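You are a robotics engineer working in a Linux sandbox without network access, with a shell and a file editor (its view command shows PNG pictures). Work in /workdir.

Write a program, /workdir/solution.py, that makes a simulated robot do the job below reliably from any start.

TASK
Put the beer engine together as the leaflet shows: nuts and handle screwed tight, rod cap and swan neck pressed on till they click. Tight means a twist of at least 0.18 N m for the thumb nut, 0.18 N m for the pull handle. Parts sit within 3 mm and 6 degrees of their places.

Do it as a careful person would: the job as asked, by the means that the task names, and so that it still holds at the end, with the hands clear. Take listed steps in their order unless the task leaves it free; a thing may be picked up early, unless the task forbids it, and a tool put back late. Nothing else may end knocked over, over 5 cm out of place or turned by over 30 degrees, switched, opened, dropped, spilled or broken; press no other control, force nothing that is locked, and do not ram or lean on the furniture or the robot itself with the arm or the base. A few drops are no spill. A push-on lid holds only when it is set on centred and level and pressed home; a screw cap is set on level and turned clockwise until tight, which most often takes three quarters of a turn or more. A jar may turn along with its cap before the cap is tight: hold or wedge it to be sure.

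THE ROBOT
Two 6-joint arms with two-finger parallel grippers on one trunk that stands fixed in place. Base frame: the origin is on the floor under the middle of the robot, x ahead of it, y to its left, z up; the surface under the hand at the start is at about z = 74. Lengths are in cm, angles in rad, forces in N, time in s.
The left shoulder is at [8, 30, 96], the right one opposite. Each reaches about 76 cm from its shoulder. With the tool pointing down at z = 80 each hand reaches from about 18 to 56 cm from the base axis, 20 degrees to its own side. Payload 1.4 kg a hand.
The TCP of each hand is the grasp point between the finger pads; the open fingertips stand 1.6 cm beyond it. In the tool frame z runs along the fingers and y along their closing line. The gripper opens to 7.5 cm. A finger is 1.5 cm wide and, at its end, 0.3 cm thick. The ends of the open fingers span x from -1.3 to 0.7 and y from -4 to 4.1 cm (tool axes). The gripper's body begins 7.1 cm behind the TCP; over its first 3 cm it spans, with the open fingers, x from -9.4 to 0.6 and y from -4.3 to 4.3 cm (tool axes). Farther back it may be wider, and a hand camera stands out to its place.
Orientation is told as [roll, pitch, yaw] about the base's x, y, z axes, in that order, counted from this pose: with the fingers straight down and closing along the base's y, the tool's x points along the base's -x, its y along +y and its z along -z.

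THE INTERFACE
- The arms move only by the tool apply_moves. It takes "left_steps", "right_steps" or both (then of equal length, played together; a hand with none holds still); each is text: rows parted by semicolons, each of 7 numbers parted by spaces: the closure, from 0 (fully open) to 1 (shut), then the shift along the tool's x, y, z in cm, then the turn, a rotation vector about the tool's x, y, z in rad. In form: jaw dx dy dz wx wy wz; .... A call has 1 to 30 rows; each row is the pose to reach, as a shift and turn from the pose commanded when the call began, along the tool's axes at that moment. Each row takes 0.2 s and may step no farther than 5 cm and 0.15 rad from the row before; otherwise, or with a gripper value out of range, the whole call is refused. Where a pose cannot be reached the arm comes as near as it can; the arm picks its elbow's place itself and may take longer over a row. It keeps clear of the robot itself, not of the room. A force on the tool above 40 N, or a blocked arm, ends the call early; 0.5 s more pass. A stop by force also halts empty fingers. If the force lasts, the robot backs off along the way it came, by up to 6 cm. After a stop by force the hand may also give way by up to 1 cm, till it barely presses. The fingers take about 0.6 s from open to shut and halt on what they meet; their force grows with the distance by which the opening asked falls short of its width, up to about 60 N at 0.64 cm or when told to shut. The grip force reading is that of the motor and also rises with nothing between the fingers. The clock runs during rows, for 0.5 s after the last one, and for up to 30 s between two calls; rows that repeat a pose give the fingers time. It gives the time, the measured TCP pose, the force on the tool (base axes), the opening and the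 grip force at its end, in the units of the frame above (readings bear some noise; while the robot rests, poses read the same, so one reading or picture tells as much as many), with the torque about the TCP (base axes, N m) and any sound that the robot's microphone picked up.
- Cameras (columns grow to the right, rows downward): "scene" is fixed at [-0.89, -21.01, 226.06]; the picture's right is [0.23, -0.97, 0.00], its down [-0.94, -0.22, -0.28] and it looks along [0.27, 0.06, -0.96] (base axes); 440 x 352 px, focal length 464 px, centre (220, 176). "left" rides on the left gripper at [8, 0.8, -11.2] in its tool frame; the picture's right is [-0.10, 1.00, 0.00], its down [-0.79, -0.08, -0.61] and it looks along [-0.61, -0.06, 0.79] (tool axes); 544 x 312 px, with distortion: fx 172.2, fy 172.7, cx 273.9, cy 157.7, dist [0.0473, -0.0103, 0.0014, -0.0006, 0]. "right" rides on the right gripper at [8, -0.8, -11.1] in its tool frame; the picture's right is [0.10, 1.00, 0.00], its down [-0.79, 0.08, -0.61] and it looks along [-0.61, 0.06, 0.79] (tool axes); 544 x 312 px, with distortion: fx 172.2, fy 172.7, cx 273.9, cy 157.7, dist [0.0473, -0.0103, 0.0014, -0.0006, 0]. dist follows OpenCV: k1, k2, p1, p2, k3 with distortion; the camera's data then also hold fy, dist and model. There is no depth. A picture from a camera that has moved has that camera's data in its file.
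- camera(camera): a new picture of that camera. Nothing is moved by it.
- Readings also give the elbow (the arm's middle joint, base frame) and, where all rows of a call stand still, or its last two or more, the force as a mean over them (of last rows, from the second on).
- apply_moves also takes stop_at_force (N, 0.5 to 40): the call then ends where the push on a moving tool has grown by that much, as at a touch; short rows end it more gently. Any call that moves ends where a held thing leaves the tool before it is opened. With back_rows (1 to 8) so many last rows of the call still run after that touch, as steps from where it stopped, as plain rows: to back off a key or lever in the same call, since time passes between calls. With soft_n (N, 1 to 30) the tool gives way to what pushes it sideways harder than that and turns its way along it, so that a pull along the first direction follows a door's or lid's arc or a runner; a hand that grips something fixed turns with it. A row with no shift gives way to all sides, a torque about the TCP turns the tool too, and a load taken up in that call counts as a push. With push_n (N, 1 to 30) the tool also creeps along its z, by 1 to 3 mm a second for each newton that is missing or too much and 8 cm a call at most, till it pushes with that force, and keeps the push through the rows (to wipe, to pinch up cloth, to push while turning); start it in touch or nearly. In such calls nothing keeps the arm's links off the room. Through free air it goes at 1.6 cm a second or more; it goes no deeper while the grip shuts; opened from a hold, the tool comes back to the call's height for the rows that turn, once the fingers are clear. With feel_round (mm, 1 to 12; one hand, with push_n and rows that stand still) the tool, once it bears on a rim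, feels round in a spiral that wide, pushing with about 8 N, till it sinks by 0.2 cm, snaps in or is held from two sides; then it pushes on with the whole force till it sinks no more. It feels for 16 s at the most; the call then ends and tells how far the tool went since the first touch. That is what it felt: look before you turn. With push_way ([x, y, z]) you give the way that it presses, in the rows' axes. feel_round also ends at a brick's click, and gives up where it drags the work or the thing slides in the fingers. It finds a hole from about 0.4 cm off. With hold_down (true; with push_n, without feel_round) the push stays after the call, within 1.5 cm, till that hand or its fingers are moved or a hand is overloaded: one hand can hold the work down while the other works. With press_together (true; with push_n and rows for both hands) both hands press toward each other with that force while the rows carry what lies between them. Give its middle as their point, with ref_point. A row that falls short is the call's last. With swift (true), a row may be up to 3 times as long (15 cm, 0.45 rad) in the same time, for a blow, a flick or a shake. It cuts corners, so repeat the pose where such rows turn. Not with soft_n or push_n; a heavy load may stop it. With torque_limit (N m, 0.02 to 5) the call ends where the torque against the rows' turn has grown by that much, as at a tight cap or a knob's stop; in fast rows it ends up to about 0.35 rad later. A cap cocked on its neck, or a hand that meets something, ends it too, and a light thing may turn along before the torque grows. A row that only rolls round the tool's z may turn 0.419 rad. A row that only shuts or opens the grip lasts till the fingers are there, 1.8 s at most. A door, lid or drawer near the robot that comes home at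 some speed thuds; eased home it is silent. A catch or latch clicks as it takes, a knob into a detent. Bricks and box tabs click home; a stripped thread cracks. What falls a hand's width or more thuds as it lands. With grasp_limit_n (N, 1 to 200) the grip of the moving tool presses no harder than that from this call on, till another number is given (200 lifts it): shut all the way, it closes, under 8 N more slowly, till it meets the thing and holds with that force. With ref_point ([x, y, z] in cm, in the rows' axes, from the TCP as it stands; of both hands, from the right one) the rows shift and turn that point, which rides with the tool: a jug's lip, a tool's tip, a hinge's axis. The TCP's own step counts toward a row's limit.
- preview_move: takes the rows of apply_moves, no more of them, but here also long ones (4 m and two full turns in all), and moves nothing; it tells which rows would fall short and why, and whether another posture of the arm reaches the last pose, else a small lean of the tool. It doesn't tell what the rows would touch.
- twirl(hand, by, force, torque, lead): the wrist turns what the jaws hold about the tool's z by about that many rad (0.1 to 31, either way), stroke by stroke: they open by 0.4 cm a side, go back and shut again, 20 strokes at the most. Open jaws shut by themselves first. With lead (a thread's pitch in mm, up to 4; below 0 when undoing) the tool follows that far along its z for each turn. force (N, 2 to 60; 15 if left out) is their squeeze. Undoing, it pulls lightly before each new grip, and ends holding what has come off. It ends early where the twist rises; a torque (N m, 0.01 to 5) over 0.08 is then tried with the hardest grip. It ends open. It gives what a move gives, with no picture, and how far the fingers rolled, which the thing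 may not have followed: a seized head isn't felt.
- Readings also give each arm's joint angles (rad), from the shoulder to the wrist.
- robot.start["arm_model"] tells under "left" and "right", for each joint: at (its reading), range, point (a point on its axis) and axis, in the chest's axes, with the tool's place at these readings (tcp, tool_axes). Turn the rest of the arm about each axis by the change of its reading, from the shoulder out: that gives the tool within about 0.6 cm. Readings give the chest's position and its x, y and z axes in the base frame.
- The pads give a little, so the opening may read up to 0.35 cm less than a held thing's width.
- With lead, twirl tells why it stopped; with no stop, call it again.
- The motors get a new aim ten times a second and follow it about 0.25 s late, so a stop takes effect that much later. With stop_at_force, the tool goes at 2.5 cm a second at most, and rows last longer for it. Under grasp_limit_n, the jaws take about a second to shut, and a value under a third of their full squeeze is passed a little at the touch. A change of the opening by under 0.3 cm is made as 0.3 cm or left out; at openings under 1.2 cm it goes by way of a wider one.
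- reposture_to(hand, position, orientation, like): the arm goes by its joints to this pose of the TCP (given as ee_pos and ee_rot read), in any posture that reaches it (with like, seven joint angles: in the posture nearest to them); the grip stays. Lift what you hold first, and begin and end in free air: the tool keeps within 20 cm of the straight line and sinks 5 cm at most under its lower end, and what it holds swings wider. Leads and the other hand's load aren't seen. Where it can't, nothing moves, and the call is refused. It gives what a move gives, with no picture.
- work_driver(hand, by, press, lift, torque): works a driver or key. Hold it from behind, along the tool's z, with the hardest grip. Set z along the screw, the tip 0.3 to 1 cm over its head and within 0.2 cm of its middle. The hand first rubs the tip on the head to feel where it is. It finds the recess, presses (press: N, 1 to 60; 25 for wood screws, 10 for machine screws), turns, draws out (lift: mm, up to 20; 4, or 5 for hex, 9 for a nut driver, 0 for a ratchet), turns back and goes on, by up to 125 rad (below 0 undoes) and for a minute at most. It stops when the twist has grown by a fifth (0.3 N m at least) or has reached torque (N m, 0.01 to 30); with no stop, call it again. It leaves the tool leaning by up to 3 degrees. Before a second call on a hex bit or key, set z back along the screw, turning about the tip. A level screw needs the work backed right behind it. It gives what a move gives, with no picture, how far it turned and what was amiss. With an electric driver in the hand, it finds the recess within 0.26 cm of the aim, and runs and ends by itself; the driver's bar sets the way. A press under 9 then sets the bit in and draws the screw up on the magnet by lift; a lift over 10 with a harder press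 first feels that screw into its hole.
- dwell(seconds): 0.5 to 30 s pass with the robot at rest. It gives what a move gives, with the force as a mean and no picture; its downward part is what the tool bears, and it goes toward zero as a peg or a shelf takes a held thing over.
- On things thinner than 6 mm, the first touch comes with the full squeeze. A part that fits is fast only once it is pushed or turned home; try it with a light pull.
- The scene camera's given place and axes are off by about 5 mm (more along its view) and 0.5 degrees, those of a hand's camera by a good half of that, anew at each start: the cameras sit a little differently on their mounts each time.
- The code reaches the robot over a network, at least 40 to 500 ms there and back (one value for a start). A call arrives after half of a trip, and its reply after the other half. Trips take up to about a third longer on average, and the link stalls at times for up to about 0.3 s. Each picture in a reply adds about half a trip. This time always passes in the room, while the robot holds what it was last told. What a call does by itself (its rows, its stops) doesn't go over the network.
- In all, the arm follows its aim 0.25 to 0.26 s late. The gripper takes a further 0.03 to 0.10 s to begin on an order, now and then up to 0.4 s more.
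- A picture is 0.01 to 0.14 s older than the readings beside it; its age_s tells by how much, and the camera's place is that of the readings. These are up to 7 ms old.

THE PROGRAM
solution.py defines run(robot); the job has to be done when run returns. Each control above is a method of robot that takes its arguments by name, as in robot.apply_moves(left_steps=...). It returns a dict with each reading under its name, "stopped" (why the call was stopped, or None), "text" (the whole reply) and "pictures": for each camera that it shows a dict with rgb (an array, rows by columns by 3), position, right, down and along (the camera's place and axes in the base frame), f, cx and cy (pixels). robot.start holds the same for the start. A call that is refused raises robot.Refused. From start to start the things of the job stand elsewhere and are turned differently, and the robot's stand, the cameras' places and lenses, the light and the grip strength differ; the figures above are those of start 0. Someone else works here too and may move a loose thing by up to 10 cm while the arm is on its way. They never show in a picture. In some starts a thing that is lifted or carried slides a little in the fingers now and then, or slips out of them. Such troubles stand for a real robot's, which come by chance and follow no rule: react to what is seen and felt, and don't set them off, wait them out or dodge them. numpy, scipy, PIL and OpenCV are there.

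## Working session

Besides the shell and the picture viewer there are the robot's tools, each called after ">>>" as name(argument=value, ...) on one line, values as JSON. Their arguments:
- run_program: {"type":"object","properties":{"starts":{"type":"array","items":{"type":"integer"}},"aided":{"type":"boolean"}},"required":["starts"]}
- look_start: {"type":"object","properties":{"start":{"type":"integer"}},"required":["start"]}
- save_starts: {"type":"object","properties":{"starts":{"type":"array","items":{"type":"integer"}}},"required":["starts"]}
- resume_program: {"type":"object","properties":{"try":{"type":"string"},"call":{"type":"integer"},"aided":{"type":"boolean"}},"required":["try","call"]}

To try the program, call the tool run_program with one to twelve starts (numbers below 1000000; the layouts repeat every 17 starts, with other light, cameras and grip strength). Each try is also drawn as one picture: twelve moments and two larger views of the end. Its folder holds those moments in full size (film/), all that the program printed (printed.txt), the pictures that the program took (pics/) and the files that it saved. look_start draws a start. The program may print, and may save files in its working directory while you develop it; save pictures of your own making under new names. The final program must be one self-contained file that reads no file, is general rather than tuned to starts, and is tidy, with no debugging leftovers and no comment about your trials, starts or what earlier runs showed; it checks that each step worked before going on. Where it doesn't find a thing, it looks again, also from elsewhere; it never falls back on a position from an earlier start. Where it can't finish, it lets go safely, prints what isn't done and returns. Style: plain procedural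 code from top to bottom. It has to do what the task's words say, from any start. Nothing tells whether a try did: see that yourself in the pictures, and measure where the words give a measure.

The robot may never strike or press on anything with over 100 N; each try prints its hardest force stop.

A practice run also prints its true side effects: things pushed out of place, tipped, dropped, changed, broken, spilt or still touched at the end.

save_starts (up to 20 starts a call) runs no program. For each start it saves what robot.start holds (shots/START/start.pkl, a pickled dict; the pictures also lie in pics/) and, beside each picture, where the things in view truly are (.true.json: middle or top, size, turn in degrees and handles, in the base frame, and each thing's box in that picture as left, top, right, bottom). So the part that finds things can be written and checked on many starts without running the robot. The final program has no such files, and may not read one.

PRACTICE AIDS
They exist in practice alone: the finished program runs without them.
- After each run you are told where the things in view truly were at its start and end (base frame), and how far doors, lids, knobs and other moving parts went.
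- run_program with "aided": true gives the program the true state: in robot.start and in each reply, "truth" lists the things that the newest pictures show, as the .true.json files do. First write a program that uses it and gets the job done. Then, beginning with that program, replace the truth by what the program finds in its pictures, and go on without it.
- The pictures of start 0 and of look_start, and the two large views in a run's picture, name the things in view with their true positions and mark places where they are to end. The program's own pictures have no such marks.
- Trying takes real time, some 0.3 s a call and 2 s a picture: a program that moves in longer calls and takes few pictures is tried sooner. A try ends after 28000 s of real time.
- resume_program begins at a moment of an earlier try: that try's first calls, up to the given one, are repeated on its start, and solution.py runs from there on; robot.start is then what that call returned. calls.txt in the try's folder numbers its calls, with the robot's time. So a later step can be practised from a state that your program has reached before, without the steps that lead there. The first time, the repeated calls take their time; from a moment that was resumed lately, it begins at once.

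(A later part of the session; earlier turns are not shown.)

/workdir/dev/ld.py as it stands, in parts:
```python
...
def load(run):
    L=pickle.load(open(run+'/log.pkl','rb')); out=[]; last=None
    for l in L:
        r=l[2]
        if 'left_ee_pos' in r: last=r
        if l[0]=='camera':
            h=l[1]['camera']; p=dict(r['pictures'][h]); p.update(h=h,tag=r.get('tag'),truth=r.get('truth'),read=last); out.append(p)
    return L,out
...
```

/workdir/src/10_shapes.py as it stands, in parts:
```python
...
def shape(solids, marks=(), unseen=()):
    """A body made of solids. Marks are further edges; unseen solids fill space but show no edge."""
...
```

```bash
cd /workdir && cat src/80_handle.py src/85_seat.py src/88_steps.py
```

```text
# ---------------------------------------------------------------- taking and carrying parts

CAMERA_PLAY = np.array([0.12, 0.12, 0.12, 0.004, 0.004, 0.004])
IN_HAND_PLAY = np.array([0.15, 0.04, 0.15, 0.015, 0.05, 0.015])
SEATED_PLAY = np.array([0.08, 0.08, 0.08, 0.006, 0.006, 0.015])


def centre_of(part):
    return pose(carry(part.T, [part.kind.middle])[0])


def sight(view, part, play, least):
    """Finds a resting part near where it is thought to be. A small miss is mostly the arm's own."""
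    found = fit([(view, cover(view, part))], part.shape, part.T, centre_of(part), play, 5, True)
    if found.count > 20 and found.score < least * 0.6 ** part.doubts:
        part.doubts += 1
        raise Trouble(f"the {part.name} is not where it was")
    back = pose((carry(part.T, [part.kind.middle]) - carry(found.T, [part.kind.middle]))[0] * (0.7, 0.7, 1))
    part.T, view.T, view.arm.stand = back @ found.T, back @ view.T, back @ view.arm.stand
    return found


def take(part, move):
    """Looks at a part, grips it as planned and lifts it."""
    arm, wide = move.arm, min(move.width + 1.4, OPEN)
    arm.stand, relative = arm.base, inverse(part.T) @ move.take
    before = pose(move.approach) @ move.take
    above = pose([(*(back * move.approach[:2]), up) for up in (7, 5, 3, 0) for back in (0, 0.6, 1.2)]) @ before
    travel(arm, above[np.argmax(ease(arm, above, wide, obstacles(), 1.5) > 0.5)], wide)
    lean = 0.025 if part.sunk else 0.008
    found = sight(look(arm), part, (0.7, 0.7, 0.3, lean, lean, 0.1), 0.18)
    travel(arm, pose(move.approach) @ part.T @ relative)
    found = sight(look(arm), part, np.hstack([found.play, 0.06 * np.eye(6, 3)]), 0.15)
    arm.way_back = move.approach
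    close = pose(0.2 * move.approach) @ part.T @ relative
    glide(arm, close, 0.9)
    learn_lag(arm, close, 0.7)
    sight(look(arm), part, np.hstack([found.play, 0.04 * np.eye(6, 3)]), 0.05)
    goal = part.T @ relative
    glide(arm, goal, 0.3)
    settle(arm, goal, 0.15, 1)
    set_jaws(arm, 0, grasp_limit_n=part.kind.squeeze)
    if not -0.45 < arm.width - move.width < 0.25:
        part.failures.append(move)
        raise Trouble(f"the hand shut to {arm.width} cm on the {part.name}")
    arm.load, part.in_hand, part.move, move.held = part, inverse(move.G), move, arm.width
    glide(arm, pose(move.lift) @ goal, 1.2)
    arm.way_back, part.sunk, part.doubts = None, 0, 0


def holds(arm):
    return arm.load is not None and arm.width > arm.load.move.held - min(0.5, 0.5 * arm.load.move.held)


def check_load(arm, view):
    """Finds how the part truly sits in the hand; it may have slid."""
    part = arm.load
    if not holds(arm):
        raise Trouble(f"the {part.name} slipped out of the hand")
    sights, T = [(view, cover(view, part))], view.tool @ part.in_hand
    found = fit(sights, part.shape, T, view.tool, IN_HAND_PLAY * (1, 1, 1, 1, 0.5, 1), 4, True)
    if found.score < 0.25:
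        slid = fit(sights, part.shape, T, view.tool, IN_HAND_PLAY * (3, 1, 3, 1, 3, 1), 8, True)
        found = slid if slid.score > found.score + 0.1 else found
    part.in_hand = inverse(view.tool) @ found.T
    return found


def locate(view, play, *without):
    """Corrects where a view was taken from by the engine in it; without play, as a new sighting."""
    camera = sight_engine(view) if play is None else None
    hiding, body = landmark(view, *without)
    for doubt in [2.5 * CAMERA_PLAY] if play is None else [play, 2.5 * play]:
        if camera is None:
            found = fit([(view, hiding)], body, world.engine, pose(view.tool[:3, 3]), doubt, 4)
            camera = world.engine @ inverse(found.T) @ view.T if found.score > 0.27 and found.count > 50 else None
    if camera is not None:
        view.T, view.tool = camera, camera @ inverse(view.arm.mount)
        view.hands[0] = view.hands[0][0], view.tool


def measure(arm, support=None, afresh=False, bearing=False):
    """Finds both hands, the held part and what it is to sit on, all against the engine, in two new pictures.

    A hand that bears on something bends away from its readings, so its calibration stays as it is.
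    """
    part, views = arm.load, [look(arm), look(other(arm))]
    locate(views[0], None if afresh else CAMERA_PLAY * (1, 1, 2.5 if bearing else 1, 1, 1, 1))
    if afresh:
        locate(views[1], None)
    views[1].hands[1] = views[0].hands[0]
    part.T = fit([(view, cover(view, part)) for view in views], part.shape, views[0].tool @ part.in_hand, views[0].tool,
                 IN_HAND_PLAY * (2.2 if afresh else 1.5 if bearing else 0.7), 4, True).T
    frame = pose(part.T[:3, 3])

    def play(slot, T, doubt):
        out = np.zeros((6, 28))
        out[:, 6 * slot:6 * slot + 6] = untwist(inverse(frame) @ moved(frame, T, 1e-3 * np.diag(doubt))).T / 1e-3
        return out

    cameras = [play(slot, view.tool, 0.5 * CAMERA_PLAY) for slot, view in enumerate(views)]
    bodies = [(part, cameras[0] + play(2, views[0].tool, 0.6 * IN_HAND_PLAY))]
    if support:
        bodies.append((support, play(3, centre_of(support), SEATED_PLAY)))
    pairs, columns = [], iter(np.eye(28)[24:])
    for view, camera in zip(views, cameras):
        pairs.append((view, *landmark(view, support), world.engine, -camera))
        pairs += [(view, cover(view, thing), thing.shape, thing.T,
                   own - camera + np.outer(ray_play(view, thing.shape, thing.T, frame), next(columns)))
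                  for thing, own in bodies]
    found = refine(pairs, frame, np.zeros(28), (2.5, 1.6, 1.4))
    for view, camera in zip(views, cameras):
        view.tool = moved(view.tool, frame, camera @ found.x)
        view.T = view.tool @ view.arm.mount
        if not bearing:
            view.arm.stand = view.tool @ inverse(now(view.arm)) @ view.arm.stand
    for thing, own in bodies:
        thing.T = moved(thing.T, frame, own @ found.x)
    part.in_hand = inverse(views[0].tool) @ part.T
    found.views = views
    return found


def put_down(part, move):
    """Sets the held part on the table and lets go."""
    arm = move.arm
    check_load(arm, look(arm))
    goal = move.place @ inverse(part.in_hand)
    travel(arm, shift(z=2) @ goal)
    glide(arm, shift(z=0.5) @ goal)
    settle(arm, shift(z=0.5) @ goal, 0.12, 1)
    glide(arm, shift(z=-0.1) @ goal, 0.3)
    let_go(arm, move, 1.2)
    part.T = move.place


def let_go(arm, move, wider):
    arm.load, arm.way_back = None, move.back
    set_jaws(arm, min(move.width + wider, OPEN))
    back_off(arm)


def back_off(arm):
    """Draws the hand away from what its fingers are round."""
    way, arm.way_back = arm.way_back, None
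    if way is not None:
        glide(arm, pose(way) @ now(arm), 1.0)


# ---------------------------------------------------------------- seating parts

def named(name):
    return next((thing for thing in world.things if thing.name == name), None)


def target(step, move, gap):
    """The pose of the part when it is the gap short of its seat, for one or many gaps."""
    off = np.zeros(3)
    if step.support:
        off = (carry(step.support.T, [step.mate]) - carry(world.engine @ step.support.seat, [step.mate]))[0] * (1, 1, 0)
    return pose(off + np.multiply.outer(gap, way_out(step))) @ move.place


def hold_at(arm, place):
    """The tool pose that puts the held part at a pose."""
    return place @ inverse(arm.load.in_hand)


def gap_of(step, move, T=None):
    """How far a pose of the part is from the seat; without a pose, by the arm's readings."""
    T = now(move.arm) @ move.arm.load.in_hand if T is None else T
    return (T - move.place)[:3, 3] @ way_out(step)


def choose_stand(part, step, move):
    """Picks how the hand will stand at the seat, by how the part truly sits in it."""
    score, tools, backs = seat_stands(move.arm, part, step, inverse(part.in_hand)[None], np.array([move.width]))
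    if score.max() <= 0:
        raise Trouble(f"the {part.name} sits badly in the hand")
    move.place, move.back = tools[score.argmax(), 0] @ part.in_hand, backs[score.argmax(), 0]


def bring(part, step, move):
    """Carries the part to before its seat and posts the other hand as a watcher."""
    arm, first = move.arm, step.entries[0]
    check_load(arm, look(arm))
    arm.stand = arm.base
    choose_stand(part, step, move)
    places = target(step, move, [first, 0, first + 1.5])
    tools = hold_at(arm, places)
    travel(arm, tools[2])
    swept = [turned(tools[1], places[1], angle) for angle in np.arange(1, step.sweep, 5) * 5 * DEG]
    post_watcher(other(arm), part, places[:2], [*tools, pose(move.back) @ tools[1], *swept])
    check_load(arm, look(arm))
    measure(arm, step.support, afresh=True)


def line_up(step, move, gap, within=0.12, rounds=3):
    """Brings the held part straight before its seat, by what both cameras show.

    It always comes in along the way to the seat, so that the joints' friction acts as it will further on.
    """
    arm = move.arm
    for gain in (0.9, 0.6, 0.6, 0.6)[:rounds]:
        goals = hold_at(arm, target(step, move, gap + np.array([0.4, 0.25, 0.1, 0])))
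        send(arm, np.concatenate([straight(now(arm), goals[0], 0.8), goals]))
        learn_lag(arm, goals[-1], gain)
        measure(arm, step.support)
        error = miss(arm.load.T, target(step, move, gap))
        if length(np.cross(error[:3], way_out(step))) < within and length(error[3:]) < 0.025:
            return


def advance(step, move, gap, most, aside=(0, 0, 0)):
    """Moves the held part along its way until the readings put it at the gap, or the most force does not move it."""
    arm, way = move.arm, -way_out(step)
    soft, force, here = softness(arm, way), 0, gap_of(step, move)
    told, bearing = here, 0
    while here > gap + 0.08:
        goal = max(here - min(0.7, most * soft), gap)
        limit = most - (here - goal) / soft
        force, rows = min(force, limit), int(abs(told - goal) / 0.16) + 2
        send(arm, hold_at(arm, pose(aside) @ target(step, move, np.linspace(told, goal, rows)[1:])),
             np.outer(np.linspace(bearing, force, rows)[1:], way))
        gone, here, told, bearing = here - gap_of(step, move), gap_of(step, move), goal, force
        if gone < 0.1 and force > limit - 1:
            return
        force = max(force + 0.8 * (here - goal) / soft + 2.5 * (gone < 0.05), 0)


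def seen_gap(part, step, move):
    """Eases the push, which bends the arm, and measures the gap in new pictures."""
    if move.arm.bearing > 7:
        glide(move.arm, hold_at(move.arm, target(step, move, gap_of(step, move))))
    measure(move.arm, step.support, bearing=True)
    return gap_of(step, move, part.T)


def enter(part, step, move, entry):
    """Tries with light touches until the part has found the hole or peg that it meets at this gap."""
    line_up(step, move, entry + 0.3)
    for attempt in range(8):
        aside = np.cross(world.chance.normal(0, min(0.03 * attempt, 0.12), 3), way_out(step))
        advance(step, move, entry - 0.6, 7, aside)
        gap = seen_gap(part, step, move)
        if gap < max(entry - 0.25, step.home):
            return gap
        line_up(step, move, entry + 0.3, rounds=2)
    raise Trouble(f"the {part.name} does not find its way in")


def insert(part, step, move):
    """Leads the part past each place where it has to enter, and on till it is home; gives the gap that is left."""
    gap = enter(part, step, move, step.entries[0])
    for entry in step.entries[1:]:
        advance(step, move, entry + 0.7, 10)
        gap = enter(part, step, move, entry)
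    for most in (10, 18, 26):
        if gap > step.home:
            advance(step, move, gap_of(step, move) - gap - 0.15, most)
            gap = seen_gap(part, step, move)
    if gap > step.home:
        raise Trouble(f"the {part.name} does not go home")
    return gap


def check_seat(part):
    """Finds a part that was let go at its seat with both cameras; gives how far it is off."""
    views = [look(arm) for arm in world.arms]
    for view in views:
        locate(view, CAMERA_PLAY, part)
    found = fit([(view, cover(view, part)) for view in views], part.shape, part.T, centre_of(part),
                (0.12, 0.12, 0.25, 0.04, 0.04, 0.03), 5, True)
    part.T, found.views = found.T, views
    return found


# ---------------------------------------------------------------- the leaflet's steps

def new_step(name, seat, entries, home=0.25, finish=release, wider=0.7, on=None, mate=None, leans=np.eye(4)[None], sweep=1):
    """A step puts a part on its seat, a pose in the engine frame, coming in along the seat's z.

    Entries are the distances from the seat at which it has to find a hole or a peg, and it is home when
    it is that near. Where it goes onto another part, the mate is the point of that part which it meets.
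    """
    return SimpleNamespace(name=name, seat=seat, entries=entries, home=home, finish=finish, wider=wider, on=on, mate=mate,
                           leans=leans, sweep=sweep)


def hinged(*degrees):
    """Leans about a part's near edge."""
    return shift(y=-2.8) @ spin(EX, np.array(degrees) * DEG) @ shift(y=2.8)


STEPS = [
    new_step("sealing ring", shift(z=2.07), [0.45], finish=hook, wider=0.6,
             leans=ROUND[::4] @ shift(0, -0.2, 1.53) @ spin(EX, 10 * DEG)),
    new_step("inlet poppet", shift(z=2.5), [1.02], wider=0.6),
    new_step("pump cylinder", shift(z=2.57), [0.95], wider=0.8),
    new_step("piston", shift(z=3.78), [6.3], 0.35, wider=0.8, on="pump cylinder", mate=(0, 0, 7.5)),
    new_step("cylinder head", shift(z=9.76), [6.0, 2.49], wider=0.8),
    new_step("thumb nut", shift(0, STUD, 11.31), [1.3], 1.7, screw_loosely, sweep=16),
    new_step("thumb nut", shift(0, -STUD, 11.31), [1.3], 1.7, screw_pair, sweep=16),
    new_step("gland bush", shift(z=10.32), [5.48, 3.18, 0.98], on="piston", mate=(0, 0, 11)),
    new_step("rocker arm", shift(POST, 0, 13.56), [2.35], 0.3),
    new_step("rod cap", shift(z=14.62), [1.2], 0.8, press, on="piston", mate=(0, 0, 11.9)),
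    new_step("pivot pin", shift(POST, 2.39, 14.74) @ SIDEWAYS, [4.35]),
    new_step("drip catcher", shift(TRAY, 0, 2.07), [0.62], leans=hinged(0, 5, 10, 15, 20)),
    new_step("swan neck", shift(OUTLET, 0, 10.76), [1.57], 0.8, press, wider=0.8, on="cylinder head", mate=(OUTLET, 0, 2.5)),
    new_step("pump clip", shift(POST, 0, 15.91), [2.78, 1.14], 0.35, on="rocker arm", mate=(0, 0, 3.5), leans=hinged(0, 5, 10)),
    new_step("pull handle", shift(POST, 0, 17.05), [1.65], 1.9, screw_tight, on="rocker arm", mate=(0, 0, 5), sweep=16),
]
```

```bash
cd /workdir && cat src/86_finish.py dev/steps.py dev/hooks.py dev/m_run.py dev/build.py dev/lib.py
```

```text
# ---------------------------------------------------------------- making parts fast

PITCH, STROKE_LOSS, TIGHT = 0.1, 6 * DEG, 0.3


def release(part, step, move):
    """Eases the push on a seated part and lets go of it."""
    glide(move.arm, hold_at(move.arm, target(step, move, gap_of(step, move, part.T))))
    let_go(move.arm, move, step.wider)


def hook(part, step, move):
    """Draws the ring's low side against the boss, so that the high side drops past the boss's rim."""
    toward_low = unit(move.place[:3, 2] * (1, 1, 0))
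    glide(move.arm, hold_at(move.arm, pose(-0.3 * toward_low) @ move.place), 0.1)
    let_go(move.arm, move, step.wider)


def press(part, step, move):
    """Presses the held part on, ever harder, until it clicks."""
    arm, way = move.arm, -way_out(step)
    goal = hold_at(arm, target(step, move, gap_of(step, move, part.T) - 0.2))
    for force in range(8, 36, 3):
        heard = send(arm, [goal] * 2, force * way)["text"].partition("heard:")[2]
        if "snap" in heard or "click" in heard:
            seen_gap(part, step, move)
            return release(part, step, move)
    raise Trouble(f"the {part.name} does not click")


def turned(T, axis, angle):
    """A pose after one or many clockwise turns about the z of the axis's frame."""
    return axis @ spin(EZ, -angle) @ inverse(axis) @ T


def hand_at(move, angle):
    """The tool round a threaded part, after one or many clockwise turns."""
    return turned(move.place @ shift(z=0.15) @ move.G, move.place, angle)


def turning_arc(part, move):
    """The turns between which the open hand keeps clear."""
    turns = np.arange(-10, 76, 2.5) * DEG
    free = ease(move.arm, hand_at(move, turns), move.width + 0.7, obstacles(part))
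    blocked = free < min(0.45, 0.8 * free[4])
    turns = turns[~blocked & (np.cumsum(blocked) == np.cumsum(blocked)[4])]
    return turns[0], max(turns[-1], turns[0] + 12 * DEG)


def start_thread(part, step, move):
    """Sets the held part on its thread and opens the hand round it."""
    arm = move.arm
    advance(step, move, gap_of(step, move) - 0.5, 8)
    glide(arm, hold_at(arm, target(step, move, seen_gap(part, step, move))))
    move.place, move.held, part.placed = target(step, move, 0), arm.width, True
    arm.load, arm.way_back = None, move.back
    set_jaws(arm, move.width + 0.6)


def wind(part, move, way):
    """Turns a part by about this way down its thread, in light strokes; ends open."""
    sense, angle = np.sign(way), abs(way) / PITCH * 2 * np.pi
    start, end = turning_arc(part, move)[::int(sense)]
    count = int(angle / (abs(end - start) - STROKE_LOSS)) + 1
    forth = np.linspace(start, start + sense * (angle / count + STROKE_LOSS), int(abs(end - start) / 0.14) + 2)
    stroke = np.r_[forth[-2::-1], start - 0.01 * sense, forth[1:], forth[-1] + 0.01 * sense]
    wide, shut = 1 - (move.width + 0.6) / OPEN, 1 - (move.held - 0.17) / OPEN
    jaws, each = np.r_[[wide] * (len(forth) - 1), [shut] * len(forth), wide], max(30 // len(stroke), 1)
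    glide(move.arm, hand_at(move, forth[-1]))
    for done in range(0, count, each):
        repeats = min(each, count - done)
        send(move.arm, hand_at(move, np.tile(stroke, repeats)), jaws=np.tile(jaws, repeats), grasp_limit_n=200)
        learn_lag(move.arm, hand_at(move, stroke[-1]), 0.3)
    part.T = shift(z=-way) @ part.T


def run_down(part, move, until):
    """Turns a part down its thread until only that gap is left."""
    gap = (check_seat(part).T - move.place)[2, 3]
    for _ in range(int(gap / 0.15) + 3):
        way = min(gap - until, 0.2)
        if way > 0.025:
            wind(part, move, way)
            gap = (gap - way + (check_seat(part).T - move.place)[2, 3]) / 2
    if gap > until + 0.15:
        raise Trouble(f"the {part.name} does not run down its thread")


def tighten(part, move, torque):
    """Turns a part with the hardest grip until it stands up to the torque right at the start of a stroke."""
    arm, (start, end) = move.arm, turning_arc(part, move)
    for _ in range(int(9 / (end - start)) + 3):
        glide(arm, hand_at(move, start))
        settle(arm, hand_at(move, start), 0.1, 1)
        set_jaws(arm, 0, grasp_limit_n=200)
        if arm.width < move.held - 0.5:
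            raise Trouble(f"the hand missed the {part.name}")
        tight = send(arm, hand_at(move, start + np.arange(1, 6) * 1.2 * DEG), torque_limit=torque)["stopped"]
        if not tight:
            send(arm, hand_at(move, np.arange(start + 7 * DEG, end, 2 * DEG)[:30]), torque_limit=0.8 * torque)
        set_jaws(arm, move.width + 0.6)
        if tight:
            return
    raise Trouble(f"the {part.name} does not get tight")


def leave(move):
    """Takes the open hand off a threaded part."""
    glide(move.arm, hand_at(move, 0))
    back_off(move.arm)
    resync(move.arm)


def reach_for(part, move):
    """Brings the open hand back round a threaded part, and the other hand to where it sees it."""
    arm, tool = move.arm, hand_at(move, 0)
    arm.stand = arm.base
    travel(arm, pose(move.back) @ tool, min(move.width + 0.8, OPEN))
    post_watcher(other(arm), part, part.T[None], [*hand_at(move, np.linspace(*turning_arc(part, move), 4)), now(arm)])
    arm.way_back = move.back
    for share, play in ((0.4, None), (0, CAMERA_PLAY)):
        view = look(arm)
        locate(view, play, part)
        arm.stand = view.tool @ inverse(now(arm)) @ arm.stand
        glide(arm, pose(share * move.back) @ tool, 0.7)
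        learn_lag(arm, pose(share * move.back) @ tool, 0.7)


def screw_loosely(part, step, move):
    """Runs the first nut down to just above the head, which it would lever up if it bore on it alone."""
    start_thread(part, step, move)
    run_down(part, move, 0.12)
    dip = -check_seat(named("cylinder head")).T[2, 1]
    if dip > 1.5 * DEG:
        wind(part, move, -0.8 * dip - 0.05)
    leave(move)


def screw_pair(part, step, move):
    """Makes the second nut snug, then tightens the first and the second in turn."""
    start_thread(part, step, move)
    run_down(part, move, 0)
    tighten(part, move, 0.4 * TIGHT)
    leave(move)
    for nut in (next(thing for thing in world.things if thing.name == part.name and thing is not part), part):
        reach_for(nut, nut.move)
        run_down(nut, nut.move, 0)
        tighten(nut, nut.move, TIGHT)
        leave(nut.move)


def screw_tight(part, step, move):
    start_thread(part, step, move)
    run_down(part, move, 0)
    tighten(part, move, TIGHT)
    leave(move)
import glob
def dev_begin(robot, layout):
    world.robot = robot
    world.arms = [new_arm(side, robot.start) for side in ('left', 'right')]
    world.engine = world.guess = pose((*BOSS[layout], 74)) @ spin(EZ, -90 * DEG)
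    world.errors, world.doubt, world.sightings = np.zeros(36), np.eye(36), {}
    world.things = [SimpleNamespace(name='unknown', placed=False, shape=shape([], unseen=box(15, 100, -90, 90, 74, 96, GLASS) + box(66, 100, -90, 90, 74, 101, GLASS)), T=np.eye(4))]
    keep_truth(robot.start); world.chance = np.random.default_rng(0)
    views = []
    for arm in world.arms:
        first = look(arm, robot.start['pictures'][arm.side])
        mine = engine_views(arm, 4, (24, 30, 37), (30, 42, 55, 68))
        find_mount(arm, [first] + mine)
        park(arm)
        views += mine + [look(arm)]
    for v in views * 2:
        sight_engine(v); calibrate()
    world.things = things_of([t for ts in DEV.truth.values() for t in ts])
    for arm in world.arms:
        for v in engine_views(arm, 3, (22, 30, 40), (10, 20)):
            sight_engine(v); calibrate()
        park(arm)
    note('calibrated', len(world.sightings), 'engine', world.engine[:3, 3], np.degrees(heading(world.engine)), [(np.degrees(a.offsets), a.base[:3, 3]) for a in world.arms])
    keep('calibrated')

def dev_pick(k):
    step = STEPS[k]
    step.support = next((t for t in world.things if t.name == step.on), None)
    part = [t for t in world.things if t.name == step.name and not t.placed][0]
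    calibrate(); part.seat = step.seat
    for kind in KINDS.values(): kind.grips = {}
    while True:
        for a in world.arms: a.stand = a.base
        move = plan_move(part, step)
        take(part, move)
        if move.final: break
        put_down(part, move)
    return part, step, move

def dev_step(k, d=None, stop=None):
    step = STEPS[k]; step.support = next((t for t in world.things if t.name == step.on), None)
    if d and 'move' in d: part, move = d['part'], d['move']
    else:
        part, step, move = dev_pick(k)
        bring(part, step, move)
        keep(f'brought {k}', part=part, move=move)
    if k < 0: pass
    else:
        if d and 'gap' in d: gap = d['gap']
        else:
            gap = insert(part, step, move); note('SEATED', part.name, round(gap, 2), eng(part.T))
            keep(f'seated {k}', part=part, move=move, gap=gap)
        part.move = move
        step.finish(part, step, move)
    part.placed = True
    if k == 0: part.T = world.engine @ shift(z=2.07)
    check_seat(part)
    keep(f'done {k}')

def dev_at(robot, run, n, k):
    """world as of the measure at call n, with the move of step k"""
    m = thaw(sorted(glob.glob(f'/workdir/runs/{run}/ck/*_brought_{k}.pkl'))[-1], robot)['move']
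    d = thaw(sorted(glob.glob(f'/workdir/runs/{run}/ck/{n:04d}_*.pkl'))[0], robot)
    m.arm = world.arms[m.arm.side == 'right']; step = STEPS[k]; step.support = next((t for t in world.things if t.name == step.on), None)
    return d['part'], step, m


# ================================================================ DEV LAYER
import os, pickle, time, traceback, copy, glob
np.set_printoptions(precision=2, suppress=True, linewidth=200)
DEV = SimpleNamespace(n=0, t=0, log=None, truth={}, t0=time.time(), snaps=0, quiet=False)
BOSS=[(57.4,-13),(52.5,16),(51.6,17.2),(63,8),(58.5,3),(62,-3),(57.5,8),(56.5,-2),(60,7),(62.5,-2),(57.5,3),(57,-13),(56,1),(57,7),(62.5,9),(62.5,-12),(62.5,-13)]

def note(*a):
    if DEV.log is None: DEV.log = open('log.txt', 'a')
    print(f'[{DEV.n} {DEV.t:.0f}s {time.time()-DEV.t0:.0f}r]', *a, file=DEV.log, flush=True)

def six(T):
    v = untwist(T); return f'{v[:3]} {np.degrees(v[3:]).round(1)}'

def eng(T):
    L = inverse(world.engine) @ T
    return f'{L[:3,3]} z{np.degrees(L[:2,2]).round(1)} yaw{np.degrees(heading(L)):.1f}'

def keep_truth(r):
    tr = r.get('truth') if isinstance(r, dict) else None
    if tr:
        tr = tr['things'] if isinstance(tr, dict) else tr
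        DEV.last = tr
        for name in {t['name'] for t in tr}:
            new = [t for t in tr if t['name'] == name]
            old = DEV.truth.get(name, [])
            if name == 'thumb nut' and len(new) == 1 and old:
                old = sorted(old, key=lambda t: -length(np.array(t['centre']) - new[0]['centre']))
                if len(old) == 2 or length(np.array(old[0]['centre']) - new[0]['centre']) > 1: new = new + old[:1]
            DEV.truth[name] = new

def truth_of(part):
    c = centre_of(part)[:3, 3]
    ts = [t for t in getattr(DEV, 'last', []) if t['name'] == part.name]
    if not ts: return ''
    t = min(ts, key=lambda t: length(t['centre'] - c))
    return f"est-true {c - t['centre']} true tilt {t['tilt']} yaw {t['yaw']} (est {np.degrees(heading(part.T)):.0f}) z {t['foot_top_z']}"

_call = call
def call(name, **a):
    r = _call(name, **a)
    DEV.n += 1; DEV.t = r.get('t', DEV.t); keep_truth(r)
    if name != 'camera':
        side = 'left' if 'left_steps' in a or a.get('hand') == 'left' else 'right'; arm = world.arms[side == 'right']
        opts = {k: v for k, v in a.items() if not k.endswith('_steps')}
        rows = a.get(side + '_steps', '').count(';') + 1
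        extra = [l for l in r['text'].split('\n') if l.strip() and not l.startswith(('t:', 'left_', 'right_', 'chest')) and 'joints allow' not in l]
        if not DEV.quiet or r['stopped']:
            note('  .', side[0], rows, opts or '', 'at', (inverse(world.engine) @ now(arm))[:3, 3] if hasattr(world, 'engine') else '', 'F', arm.force.round().astype(int), 'w', arm.width, r['stopped'] or '', ' '.join(extra)[:260])
    return r

_prepare = prepare
def prepare(picture):
    v = _prepare(picture); v.picture = picture; return v

def crop(view, focus, half, drawn=(), n=360):
    eye = view.T[:3, 3]; d = unit(focus - eye); r = unit(np.cross(d, EZ)); dn = np.cross(d, r); D = length(focus - eye)
    g = np.linspace(-half, half, n); P = focus + g[None, :, None] * r + g[:, None, None] * dn
    uv = project(view, P).astype('f4')
    im = cv2.remap(view.picture['rgb'][:, :, ::-1], uv[..., 0], uv[..., 1], cv2.INTER_LANCZOS4)
    im = np.ascontiguousarray((255 * (im / 255.) ** .7).astype('u1'))
    for k, (body, T, cov) in enumerate(drawn):
        _, pts, _, _ = seen_edges(view, body, T, cov)
        for p in pts:
            w = (p - eye) * D / ((p - eye) @ d); u, v = (np.array([w @ r, w @ dn]) / half + 1) / 2 * (n - 1)
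            if 0 <= u < n - 1 and 0 <= v < n - 1: im[int(v):int(v)+2, int(u):int(u)+2] = [(0, 255, 0), (0, 255, 255), (255, 0, 255), (255, 255, 0)][k % 4]
    return im

def snap(tag, views, focus, half, things=()):
    os.makedirs('snaps', exist_ok=True)
    ims = [crop(v, focus, half, [(BASE, world.engine, cover(v, BASE)) if t is BASE else (t.shape, t.T, cover(v, t)) for t in things if t is not None]) for v in views]
    im = np.ascontiguousarray(np.hstack(ims)); cv2.putText(im, f'{DEV.n} {tag}', (3, 13), 0, .45, (0, 255, 0), 1)
    DEV.snaps += 1
    cv2.imwrite(f'snaps/{DEV.n:04d}_{DEV.snaps%10}_{tag.replace(" ", "_")}.jpg', im, [1, 92])

def freeze(obj):
    class P(pickle.Pickler):
        def persistent_id(self, o):
            return ids.get(id(o))
    ids = {id(world.robot): ('robot',), id(BASE): ('BASE',), id(PEG_BOARD): ('PEG_BOARD',), id(PARTS_BLOCK): ('PARTS_BLOCK',)}
    for name, k in KINDS.items(): ids[id(k)] = ('kind', name); ids[id(k.shape)] = ('shape', name)
    def gather_views(o):
        if isinstance(o, (list, tuple)): [gather_views(x) for x in o]
        elif isinstance(o, dict): [gather_views(x) for x in o.values()]
        elif hasattr(o, 'slant'):
            for f in ('rgb', 'gx', 'gy', 'slant'): ids[id(getattr(o, f))] = ('none',)
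    gather_views(obj); gather_views(list(vars(world).values()))
    import io; b = io.BytesIO(); P(b).dump(obj); return b.getvalue()

def thaw(path, robot=None):
    class U(pickle.Unpickler):
        def persistent_load(self, k):
            return {'robot': lambda: robot, 'none': lambda: None, 'kind': lambda: KINDS[k[1]], 'shape': lambda: KINDS[k[1]].shape}.get(k[0], lambda: globals()[k[0]])()
    d = U(open(path, 'rb')).load()
    vars(world).clear(); vars(world).update(d['world']); DEV.n = d['n']; DEV.truth = d.get('truth', {}); DEV.last = d.get('last', [])
    def mend(o):
        if isinstance(o, (list, tuple)): [mend(x) for x in o]
        elif isinstance(o, dict): [mend(x) for x in o.values()]
        elif hasattr(o, 'slant') and o.slant is None:
            v = _prepare(o.picture)
            for f in ('rgb', 'gx', 'gy', 'slant'): setattr(o, f, getattr(v, f))
    world.chance = np.random.default_rng(0)
    for t in world.things:
        if getattr(t, 'kind', None): t.shape = t.kind.shape
    for a in world.arms: vars(a).setdefault('synced', 9); a.balls = hand_balls(a.mount)
    mend(d); return d

def keep(tag, **extra):
    os.makedirs('ck', exist_ok=True)
    open(f'ck/{DEV.n:04d}_{tag.replace(" ", "_")}.pkl', 'wb').write(freeze(dict(world=vars(world), n=DEV.n, truth=DEV.truth, last=getattr(DEV, 'last', []), **extra)))

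def true_T(t):
    n=t['name']; c=np.array(t['centre'],float); R=spin(EZ,t['yaw']*DEG)
    if n not in KINDS: return pose((c[0],c[1],74))@R
    k=KINDS[n]
    if n=='pivot pin': R=R@SIDEWAYS
    elif t['tilt']>20: R=R@spin(EY,-t['tilt']*DEG)
    return pose(c)@R@pose(-k.middle)

def things_of(truth):
    out=[]
    for t in truth:
        k=KINDS.get(t['name'])
        out.append(SimpleNamespace(name=t['name'],kind=k,shape=k.shape if k else {'peg board':PEG_BOARD,'parts block':PARTS_BLOCK}.get(t['name']) or shape([],unseen=box(-t['size'][0]/2,t['size'][0]/2,-t['size'][1]/2,t['size'][1]/2,0,t['size'][2],GLASS)),T=true_T(t),placed=False,luck={},sunk={'swan neck':1.8,'pull handle':1.4}.get(t['name'],0)))
    return out

def wrap_fn(name, after):
    if name not in globals(): return
    f = globals()[name]
    def g(*a, **k):
        r = f(*a, **k); after(r, *a, **k); return r
    globals()[name] = g

def _sight(r, view, part, *a, **k):
    note('sight', part.name, f'score {r.score:.2f}', r.counts, 'x', r.x.round(1), 'stand', (view.arm.stand @ inverse(view.arm.base))[:3, 3], truth_of(part))
    snap('sight ' + part.name, [view], centre_of(part)[:3, 3], max(2.5, .7 * part.kind.span.max()), [part])
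    keep('v sight ' + part.name, views=[view], part=part)
wrap_fn('sight', _sight)
wrap_fn('sight_engine', lambda r, view: note('engine seen', view.arm.side, None if r is None else six(inverse(view.T) @ r)))

def _load(r, arm, view):
    part = arm.load; part.T = view.tool @ part.in_hand
    note('load', part.name, f'score {r.score:.2f}', r.counts, 'x', r.x, truth_of(part))
    snap('load ' + part.name, [view], centre_of(part)[:3, 3], max(2.5, .7 * part.kind.span.max()), [part])
    keep('v load ' + part.name, views=[view], part=part)
wrap_fn('check_load', _load)

def _measure(r, arm, support=None, *a, **k):
    part = arm.load
    if k.get('afresh') and hasattr(DEV, 'G'): note('INHAND', part.name, six(pose((part.in_hand @ pose(part.kind.middle))[:3, 3] - (inverse(DEV.G) @ pose(part.kind.middle))[:3, 3], (part.in_hand @ DEV.G)[:3, :3])))
    note('measure', part.name, eng(part.T), 'scores', r.scores, r.counts, 'x', np.abs(r.x[:24]).reshape(4, 6).max(1).round(1), truth_of(part), ('| sup ' + eng(support.T)) if support else '')
    snap('measure ' + part.name, r.views, part.T[:3, 3], max(4, .55 * part.kind.span[:2].max()), [part, BASE, support])
    keep('v measure ' + part.name, views=r.views, part=part, support=support)
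wrap_fn('measure', _measure)

def _plan(m, part, *a, **k):
    T = inverse(world.engine) @ m.place @ m.G; DEV.G = m.G
    note('PLAN', part.name, m.arm.side, f'score {m.score:.2f} final {m.final} width {m.width} tilt {np.degrees(np.arccos(np.clip(-T[2,2],-1,1))):.0f} az {np.degrees(np.arctan2(-T[0,2],T[1,2])):.0f} G', m.G[:3, 3])
wrap_fn('plan_move', _plan)

def _seat(r, part):
    note('CHECK', part.name, eng(part.T), 'scores', r.scores, truth_of(part))
    snap('check ' + part.name, r.views, centre_of(part)[:3, 3], max(4, .6 * part.kind.span.max()), [part, BASE])
    keep('v check ' + part.name, views=r.views, part=part)
wrap_fn('check_seat', _seat)

_play = play_rows
def play_rows(arm, aims, jaws=None, **o):
    before = arm.aim; r = _play(arm, aims, jaws, **o)
    with open('moves.txt', 'a') as f:
        print(DEV.n, int(arm.side == 'right'), int(arm.load is not None), len(aims), *np.r_[joints(arm.side, np.concatenate([before[None], aims])[-2]), joints(arm.side, arm.aim), joints(arm.side, arm.read), arm.force, arm.torque].round(5), file=f)
    return r
exec(open('/workdir/dev/steps.py').read())
def run(robot):
    try:
        d = None
        if RESUME: d = thaw(glob.glob('/workdir/runs/' + RESUME)[0], robot)
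        else: dev_begin(robot, int(os.getcwd().split("start")[-1]) % 17)
        for k in range(FIRST, LAST + 1):
            dev_step(k, d); d = None
    except Exception:
        note(traceback.format_exc()); print(traceback.format_exc()[-300:])
#!/usr/bin/env python3
# build.py            -> final solution (src only)
# build.py main.py [K=V ...] -> src + dev hooks + that main
import sys,glob
s=''.join(open(f).read() for f in sorted(glob.glob('/workdir/src/*.py')))
if len(sys.argv)>1:
    s+=open('/workdir/dev/hooks.py').read()+'\n'+''.join(f"{a.split('=')[0]} = {a.split('=',1)[1]}\n" for a in sys.argv[2:])+open(sys.argv[1]).read()
compile(s,'solution.py','exec'); open('/workdir/solution.py','w').write(s); print(len(s.split('\n')),'lines')
# offline: src + hooks
import glob,pickle,json,time,sys
for f in sorted(glob.glob('/workdir/src/*.py')): exec(compile(open(f).read(),f,'exec'))
exec(open('/workdir/dev/hooks.py').read())
note=lambda *a: print(*a)
keep=lambda *a,**k: None
def mosaic(ims,cols,out='/workdir/tmp/a.png'):
    h=max(i.shape[0] for i in ims);w=max(i.shape[1] for i in ims)
    ims=[cv2.copyMakeBorder(i,0,h-i.shape[0],0,w-i.shape[1],0) for i in ims]
    while len(ims)%cols: ims.append(np.zeros_like(ims[0]))
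    cv2.imwrite(out,np.vstack([np.hstack(ims[i:i+cols]) for i in range(0,len(ims),cols)]))
```

```bash
cd /workdir && cat src/10_shapes.py src/50_hand.py; python3 - <<'E'
import json
for t in json.load(open('shots/11/pics/000_scene.true.json')): print(t)
E
```

```text
# ---------------------------------------------------------------- solids

def box(x0, x1, y0, y1, z0, z1, colour, at=np.eye(4)):
    low, high = np.array([x0, y0, z0], float), np.array([x1, y1, z1], float)
    return [SimpleNamespace(round=False, T=at @ pose((low + high) / 2), size=abs(high - low) / 2, bore=0,
                            colour=colour, rims=(1, 1))]


def disc(radius, z0, z1, colour, at=np.eye(4), bore=0, top=None, rims=(1, 1)):
    """A cylinder, tube or cone along the z of the frame; rims tells which ends show an edge."""
    return [SimpleNamespace(round=True, T=at @ shift(z=(z0 + z1) / 2), bore=bore, colour=colour, rims=rims,
                            size=np.array([radius, radius if top is None else top, (z1 - z0) / 2]))]


def lathe(profile, colour):
    """A smooth body of revolution through (radius, z) pairs."""
    return [solid for (r0, z0), (r1, z1) in zip(profile, profile[1:])
            for solid in disc(r0, z0, z1, colour, top=r1, rims=(0, 0))]


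def pipe(points, radius, colour):
    points = np.array(points, float)
    return [solid for a, b in zip(points, points[1:])
            for solid in disc(radius, 0, length(b - a), colour, pose(a, upright_to(b - a)), rims=(0, 0))]


def circle(radius, at, stretch=1.0):
    """The edge of a hole or of an oval, as places and tangents."""
    a = stations(2 * np.pi * radius, 12) * 2 * np.pi
    places = radius * np.stack([np.cos(a), stretch * np.sin(a), 0 * a], 1)
    tangents = unit(np.stack([-np.sin(a), stretch * np.cos(a), 0 * a], 1))
    return np.hstack([carry(at, places), tangents @ at[:3, :3].T])


def line(a, b):
    a, b = np.array(a, float), np.array(b, float)
    places = a + np.outer(stations(length(b - a), 1), b - a)
    return np.hstack([places, np.tile(unit(b - a), (len(places), 1))])


def stations(span, least):
    """Evenly spread shares of a span, a few millimetres apart."""
    n = max(least, int(round(span / (0.2 + span / 70))))
    return (np.arange(n) + 0.5) / n


def solid_edges(s):
    if s.round:
        return [circle(r, s.T @ shift(z=side * s.size[2]))
                for side, outer, shown in zip((-1, 1), s.size, s.rims) if shown for r in (outer, s.bore) if r]
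    corners = np.array([(x, y, z) for x in (-1, 1) for y in (-1, 1) for z in (-1, 1)])
    world = carry(s.T, corners * s.size)
    return [line(world[i], world[j]) for i in range(8) for j in range(i) if i ^ j in (1, 2, 4)]


def solid_flanks(s):
    """Stations along the axis of a round solid: place, axis, radius and taper."""
    share = stations(2 * s.size[2], 1)
    places = carry(s.T, np.outer(2 * share - 1, EZ) * s.size[2])
    radii = s.size[0] + share * (s.size[1] - s.size[0])
    taper = (s.size[1] - s.size[0]) / (2 * s.size[2])
    return np.column_stack([places, np.tile(s.T[:3, 2], (len(share), 1)), radii, 0 * share + taper])


def shape(solids, marks=(), unseen=()):
    """A body made of solids. Marks are further edges; unseen solids fill space but show no edge."""
    edges = [e for s in solids for e in solid_edges(s)] + list(marks)
    flanks = [solid_flanks(s) for s in solids if s.round]
    every = list(solids) + list(unseen)
    return SimpleNamespace(
        edges=np.vstack(edges + [np.zeros((0, 6))]), flanks=np.vstack(flanks + [np.zeros((0, 8))]),
        T=np.array([s.T for s in every]), size=np.array([s.size for s in every]),
        bore=np.array([s.bore for s in every], float), round=np.array([s.round for s in every]),
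        colour=np.array([s.colour for s in every]))


def gather(placed):
    """The solids of several (shape, pose) pairs as one body without edges."""
    body = {k: np.concatenate([getattr(s, k) for s, _ in placed]) for k in ("size", "bore", "round", "colour")}
    return SimpleNamespace(T=np.concatenate([T @ s.T for s, T in placed]), **body)


def merge(placed):
    """Several (shape, pose) pairs as one shape."""
    body = gather(placed)
    body.edges, body.flanks = (np.vstack([np.hstack([carry(T, rows[:, :3]), rows[:, 3:6] @ T[:3, :3].T, rows[:, 6:]])
                                          for rows, T in ((getattr(s, k), T) for s, T in placed)]) for k in ("edges", "flanks"))
    return body


def subset(body, keep):
    return SimpleNamespace(**{k: getattr(body, k)[keep] for k in ("T", "size", "bore", "round", "colour")})


def distances(body, points):
    """Signed distance of each point (n x 3) from each solid, as solids x n."""
    q = np.abs((points.astype("f4") - body.T[:, None, :3, 3].astype("f4")) @ body.T[:, :3, :3].astype("f4"))
    size, is_round = body.size.astype("f4")[:, None], body.round[:, None]
    radial = np.hypot(q[..., 0], q[..., 1])
    bore = np.where(body.bore > 0, body.bore, -99).astype("f4")[:, None]
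    a = np.where(is_round, radial - size[..., :2].max(-1), q[..., 0] - size[..., 0])
    b = np.where(is_round, bore - radial, q[..., 1] - size[..., 1])
    c = q[..., 2] - size[..., 2]
    outside = np.sqrt(np.maximum(a, 0) ** 2 + np.maximum(b, 0) ** 2 + np.maximum(c, 0) ** 2)
    return outside + np.minimum(np.maximum(np.maximum(a, b), c), 0)


def gaps(body, centres, radii, most=2.5):
    """For each set of balls (sets x balls x 3), the least distance from the solids, up to most."""
    flat = centres.reshape(-1, 3).astype("f4")
    radii = np.broadcast_to(radii, centres.shape[:-1]).ravel().astype("f4")
    least, columns, reach = np.full(len(flat), most, "f4"), flat.T.copy(), radii + np.float32(most)
    half = np.where(body.round[:, None], np.maximum(body.size, body.size[:, [1, 0, 2]]), body.size)
    half, middle = (np.abs(body.T[:, :3, :3]) @ half[..., None])[..., 0].astype("f4"), body.T[:, :3, 3].astype("f4")
    low, high = (columns - reach).min(1, initial=1e3), (columns + reach).max(1, initial=-1e3)
    for i in np.flatnonzero(np.all((middle + half > low) & (middle - half < high), 1)):
        near = np.flatnonzero(np.abs(columns[2] - middle[i, 2]) - reach < half[i, 2])
        for axis in (1, 0):
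            near = near[np.abs(columns[axis, near] - middle[i, axis]) - reach[near] < half[i, axis]]
        if len(near):
            least[near] = np.minimum(least[near], distances(subset(body, [i]), flat[near])[0] - radii[near])
    return least.reshape(centres.shape[:-1]).min(-1)


def first_hits(body, eye, targets, swell=0.0):
    """For each solid, the share of the way from the eye at which each sight line enters it."""
    axes = body.T[:, :3, :3]
    o = ((eye - body.T[:, None, :3, 3]) @ axes).astype("f4")
    d = ((targets - eye) @ axes).astype("f4") + np.float32(1e-7)
    size, is_round = np.maximum(body.size + swell, 1e-3).astype("f4")[:, None], body.round[:, None]
    middle, half = -o / d, size / np.abs(d)
    near, far = middle - half, middle + half
    a = d[..., 0] ** 2 + d[..., 1] ** 2
    closest = -(o[..., 0] * d[..., 0] + o[..., 1] * d[..., 1]) / a
    miss = (o[..., 0] * d[..., 1] - o[..., 1] * d[..., 0]) ** 2 / a
    outer = np.sqrt(np.maximum(size[..., :2].min(-1) ** 2 - miss, 0) / a)
    inner = np.sqrt(np.maximum(np.maximum(body.bore - swell, 0)[:, None] ** 2 * (body.bore > 0)[:, None] - miss, 0) / a)
    enter = np.maximum(np.where(is_round, closest - outer, np.maximum(near[..., 0], near[..., 1])), near[..., 2])
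    leave = np.minimum(np.where(is_round, closest + outer, np.minimum(far[..., 0], far[..., 1])), far[..., 2])
    enter = np.where(np.abs(enter - closest) < inner, closest + inner, enter)
    return np.where((enter < leave) & (enter > 0), enter, np.inf)


def outline(body, eye):
    """Edge and silhouette points of a shape with their tangents, for an eye in the shape's frame."""
    centre, axis, radius, taper = np.split(body.flanks, [3, 6, 7], 1)
    view = eye - centre
    along = np.sum(view * axis, 1, keepdims=True)
    across = view - along * axis
    cos = np.clip((radius + taper * along) / (length(across)[:, None] + 1e-9), -1, 1)
    rows = [body.edges]
    for side in (-1, 1):
        out = cos * unit(across) + side * np.sqrt(1 - cos ** 2) * np.cross(axis, unit(across))
        rows.append(np.hstack([centre + radius * out, unit(axis + taper * out)]))
    real = np.concatenate([np.ones(len(body.edges), bool), np.tile(np.abs(cos[:, 0]) < 0.97, 2)])
    rows = np.vstack(rows)
    return rows[:, :3], rows[:, 3:], real


# ---------------------------------------------------------------- the hands

OPEN = 7.5
LOWEST = np.array([-2.0, -1.53, 0.42, -1.53, -1.53, -2.05])
HIGHEST = np.array([2.0, 2.05, 3.0, 1.53, 1.53, 2.05])
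LIMBS = {1: [(0, 0, z, 4.2) for z in (9, 15, 21, 26)],
         2: [(-4, 0, 2, 4)] + [(-6, 0, z, 3.8) for z in (6, 11, 16, 20.5, 24.5)],
         3: [(0, 0, 3, 3.6), (0, 0, 7.4, 3.2), (-3.5, 0, 7.4, 3.3), (-7, 0, 7.4, 3.3)]}


def finger_section(z):
    """Front, back and thickness of a finger at this place along the tool's z."""
    levels = (-7, -5, -4, -2, -0.8, 1.55)
    return (np.interp(z, levels, (0.65, 0.65, 0.65, 0.65, 0.65, 0.47)),
            np.interp(z, levels, (-9.4, -5.5, -4.37, -3.1, -2.32, -0.59)),
            np.interp(z, levels, (2.3, 2.29, 1.86, 1.0, 0.61, 0.36)))


def finger_room(z):
    """Like finger_section, for the room that a finger needs, which is more than shows of it."""
    levels = (-6.3, -5.3, -4.7, -4, -3.25, -2.6, -1.6, 0.3, 1.55)
    return (np.interp(z, levels, (1.0, 1.0, 1.0, 0.9, 0.8, 0.8, 0.68, 0.65, 0.5)),
            np.interp(z, levels, (-9.4, -9.3, -7.8, -6.4, -5.2, -4.5, -3.5, -1.8, -0.7)),
            np.interp(z, levels, (2.5, 2.5, 2.45, 1.9, 1.7, 1.6, 0.85, 0.5, 0.36)))


def hand_balls(mount):
    """Balls that fill a hand, as x, y, z, radius and the side that they go to when the jaws open."""
    rows, z = [], 1.4
    while z > -6.3:
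        front, back, thick = finger_room(z)
        r = thick / 2
        spots = np.linspace(back + 1.15 * r, front - r, int((front - back - thick) / (1.4 * r)) + 2)
        rows += [(x, side * r, z, r, side) for x in spots for side in (-1, 1)]
        z -= 1.25 * r
    rows += [(x, y, -8.05, 1.85, 0) for x in np.linspace(-7.8, -0.7, 5) for y in np.linspace(-2.9, 2.9, 4)]
    rows += [(-4.4, 0, z, 3.3, 0) for z in (-12, -15, -18)]
    camera = mount[:3, 3] - 0.9 * mount[:3, 2]
    rows += [(*camera, 1.5, 0)] + [(*(camera + s * ((-2, 0, -13) - camera)), 0.8, 0) for s in (0.25, 0.45, 0.65)]
    return np.array(rows)


def hand_solids(width, mount):
    solids = box(-9.4, 0.65, -4.4, 4.4, -6, -10, BLACK) + disc(3, -20, -10, BLACK, shift(-4.4))
    levels = (1.6, 0.8, 0, -1, -2, -3, -4, -5, -6)
    for side in (-1, 1):
        for z0, z1 in zip(levels, levels[1:]):
            front, back, thick = finger_section(z1)
            solids += box(back, front, side * width / 2, side * (width / 2 + thick), z0, z1, BLACK)
    camera = mount @ shift(z=-1.2)
    return solids + box(-1.1, 1.1, -1.1, 1.1, -1, 1, BLACK, camera) + pipe([camera[:3, 3], (-2, 0, -13)], 0.5, BLACK)


def finger_shape(width):
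    """The edges of the fingers that the hand's own camera sees."""
    marks = []
    for side in (-1, 1):
        outer = [(x, side * (width / 2 + thick), z) for x, thick, z in
                 ((0.47, 0.36, 1.55), (0.65, 0.61, -0.8), (0.65, 1.0, -2), (0.65, 2.29, -5))]
        inner = [(x, side * (width / 2 + thick), z) for x, thick, z in
                 ((-4.37, 0, -4), (-2.47, 0, -1), (-0.59, 0, 1.55), (0.47, 0, 1.55), (0.74, 0.22, -5))]
        marks += [line(a, b) for chain in (outer, inner) for a, b in zip(chain, chain[1:])]
        marks.append(line((-1.2, side * width / 2, -5.89), (0.4, side * width / 2, -5.89)))
    return shape([], marks, box(-1, 0, -1, 1, -14, -13, BLACK))


def jaw_balls(arm, width):
    """The hand's balls in the tool's frame, for one or many openings."""
    return arm.balls[:, :3] + np.multiply.outer(np.asarray(width) / 2, arm.balls[:, 4:] * EY)


def limb_balls(arm, q):
    frames = links(arm.side, q)
    centres = [carry(arm.stand @ frames[k], np.array(rows)[:, :3]) for k, rows in LIMBS.items()]
    return np.concatenate(centres, -2), np.array([row[3] for rows in LIMBS.values() for row in rows])


def pad_points(deepest):
    """Points on a finger's inner face, from its tip back to this place along the tool's z."""
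    return np.array([(x, 0, z) for z in np.arange(1.45, deepest, -0.12)
                     for x in np.arange(finger_section(z)[0] - 0.1, finger_section(z)[1] + 0.1, -0.12)])


def grips(kind, arm):
    """The ways to hold a kind of part: tool poses in the part's frame, widths and worth."""
    if arm.side in kind.grips:
        return kind.grips[arm.side]
    pad = pad_points(-2)
    tilts = spin(EY, -np.r_[-180:20:10, 20:70:5, 70:180:10] * DEG) @ pose(axes=DOWN)
    hands = (tilts[:, None] @ pose([(0.2, 0, -0.7), (0.1, 0, -1.15)])).reshape(-1, 4, 4)
    found = []
    for closing, width, worth, points in kind.sites:
        frames = pose(axes=[upright_to(sign * closing) for sign in (1, -1)]) @ SIDEWAYS
        if closing[2] == 0:
            frames = spin(EZ, np.arctan2(-closing[0], closing[1]) + np.array([0, np.pi]))
        frames = frames[:1] if len(kind.spins) > 2 else frames
        G = (pose(points)[:, None, None] @ frames[:, None] @ hands).reshape(-1, 4, 4)
        G = G[gaps(kind.shape, carry(G, jaw_balls(arm, width + 0.3)), arm.balls[:, 3], 0.2) > 0.03]
        errors = pose([(x, 0, z) for x, z in ((-0.2, 0), (0.2, 0), (0, 0.2), (0.2, 0.2), (-0.2, 0.2))])
        fingers = carry(G[:, None] @ errors, jaw_balls(arm, width + 0.3)).reshape(-1, len(arm.balls), 3)
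        safe = (gaps(kind.shape, fingers, arm.balls[:, 3], 0.2) > 0.03).reshape(len(G), len(errors))
        worth, hold = worth * 0.7 ** np.sum(~safe, 1), np.ones(len(G))
        for side in (-1, 1):
            spots = carry(G, pad + side * width / 2 * EY)
            touch = gaps(kind.shape, spots.reshape(-1, 1, 3), 0, 0.1).reshape(len(G), len(pad)) < 0.025
            count = touch.sum(1) + 1e-6
            spread = touch @ np.sum(pad ** 2, 1) / count - np.sum((touch @ pad / count[:, None]) ** 2, 1)
            hold = np.minimum(hold, (count > 5) * np.sqrt(np.sqrt(np.abs(spread)) / 0.45))
        found.append((G[hold > 0], np.full(np.sum(hold > 0), width), (worth * hold)[hold > 0]))
    kind.grips[arm.side] = [np.concatenate(column) for column in zip(*found)]
    return kind.grips[arm.side]
time_s
things
```

```bash
cd /workdir && python3 - <<'E'
import cv2,numpy as np
ims=[cv2.imread(f'shots/{i}/pics/000_scene.png') for i in range(17)]
print([i.shape for i in ims])
h=max(i.shape[0] for i in ims);w=max(i.shape[1] for i in ims)
ims=[cv2.copyMakeBorder(i,0,h-i.shape[0],0,w-i.shape[1],0) for i in ims]
ims=ims+[np.zeros_like(ims[0])]*3
cv2.imwrite('tmp/a.png',cv2.resize(np.vstack([np.hstack(ims[i:i+5]) for i in range(0,20,5)]),None,fx=.85,fy=.85,interpolation=cv2.INTER_AREA))
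E
```

```text
[(352, 440, 3), (352, 440, 3), (352, 440, 3), (352, 440, 3), (352, 440, 3), (352, 440, 3), (352, 440, 3), (352, 440, 3), (352, 440, 3), (352, 440, 3), (352, 440, 3), (352, 440, 3), (352, 440, 3), (352, 440, 3), (352, 440, 3), (352, 440, 3), (352, 440, 3)]
```

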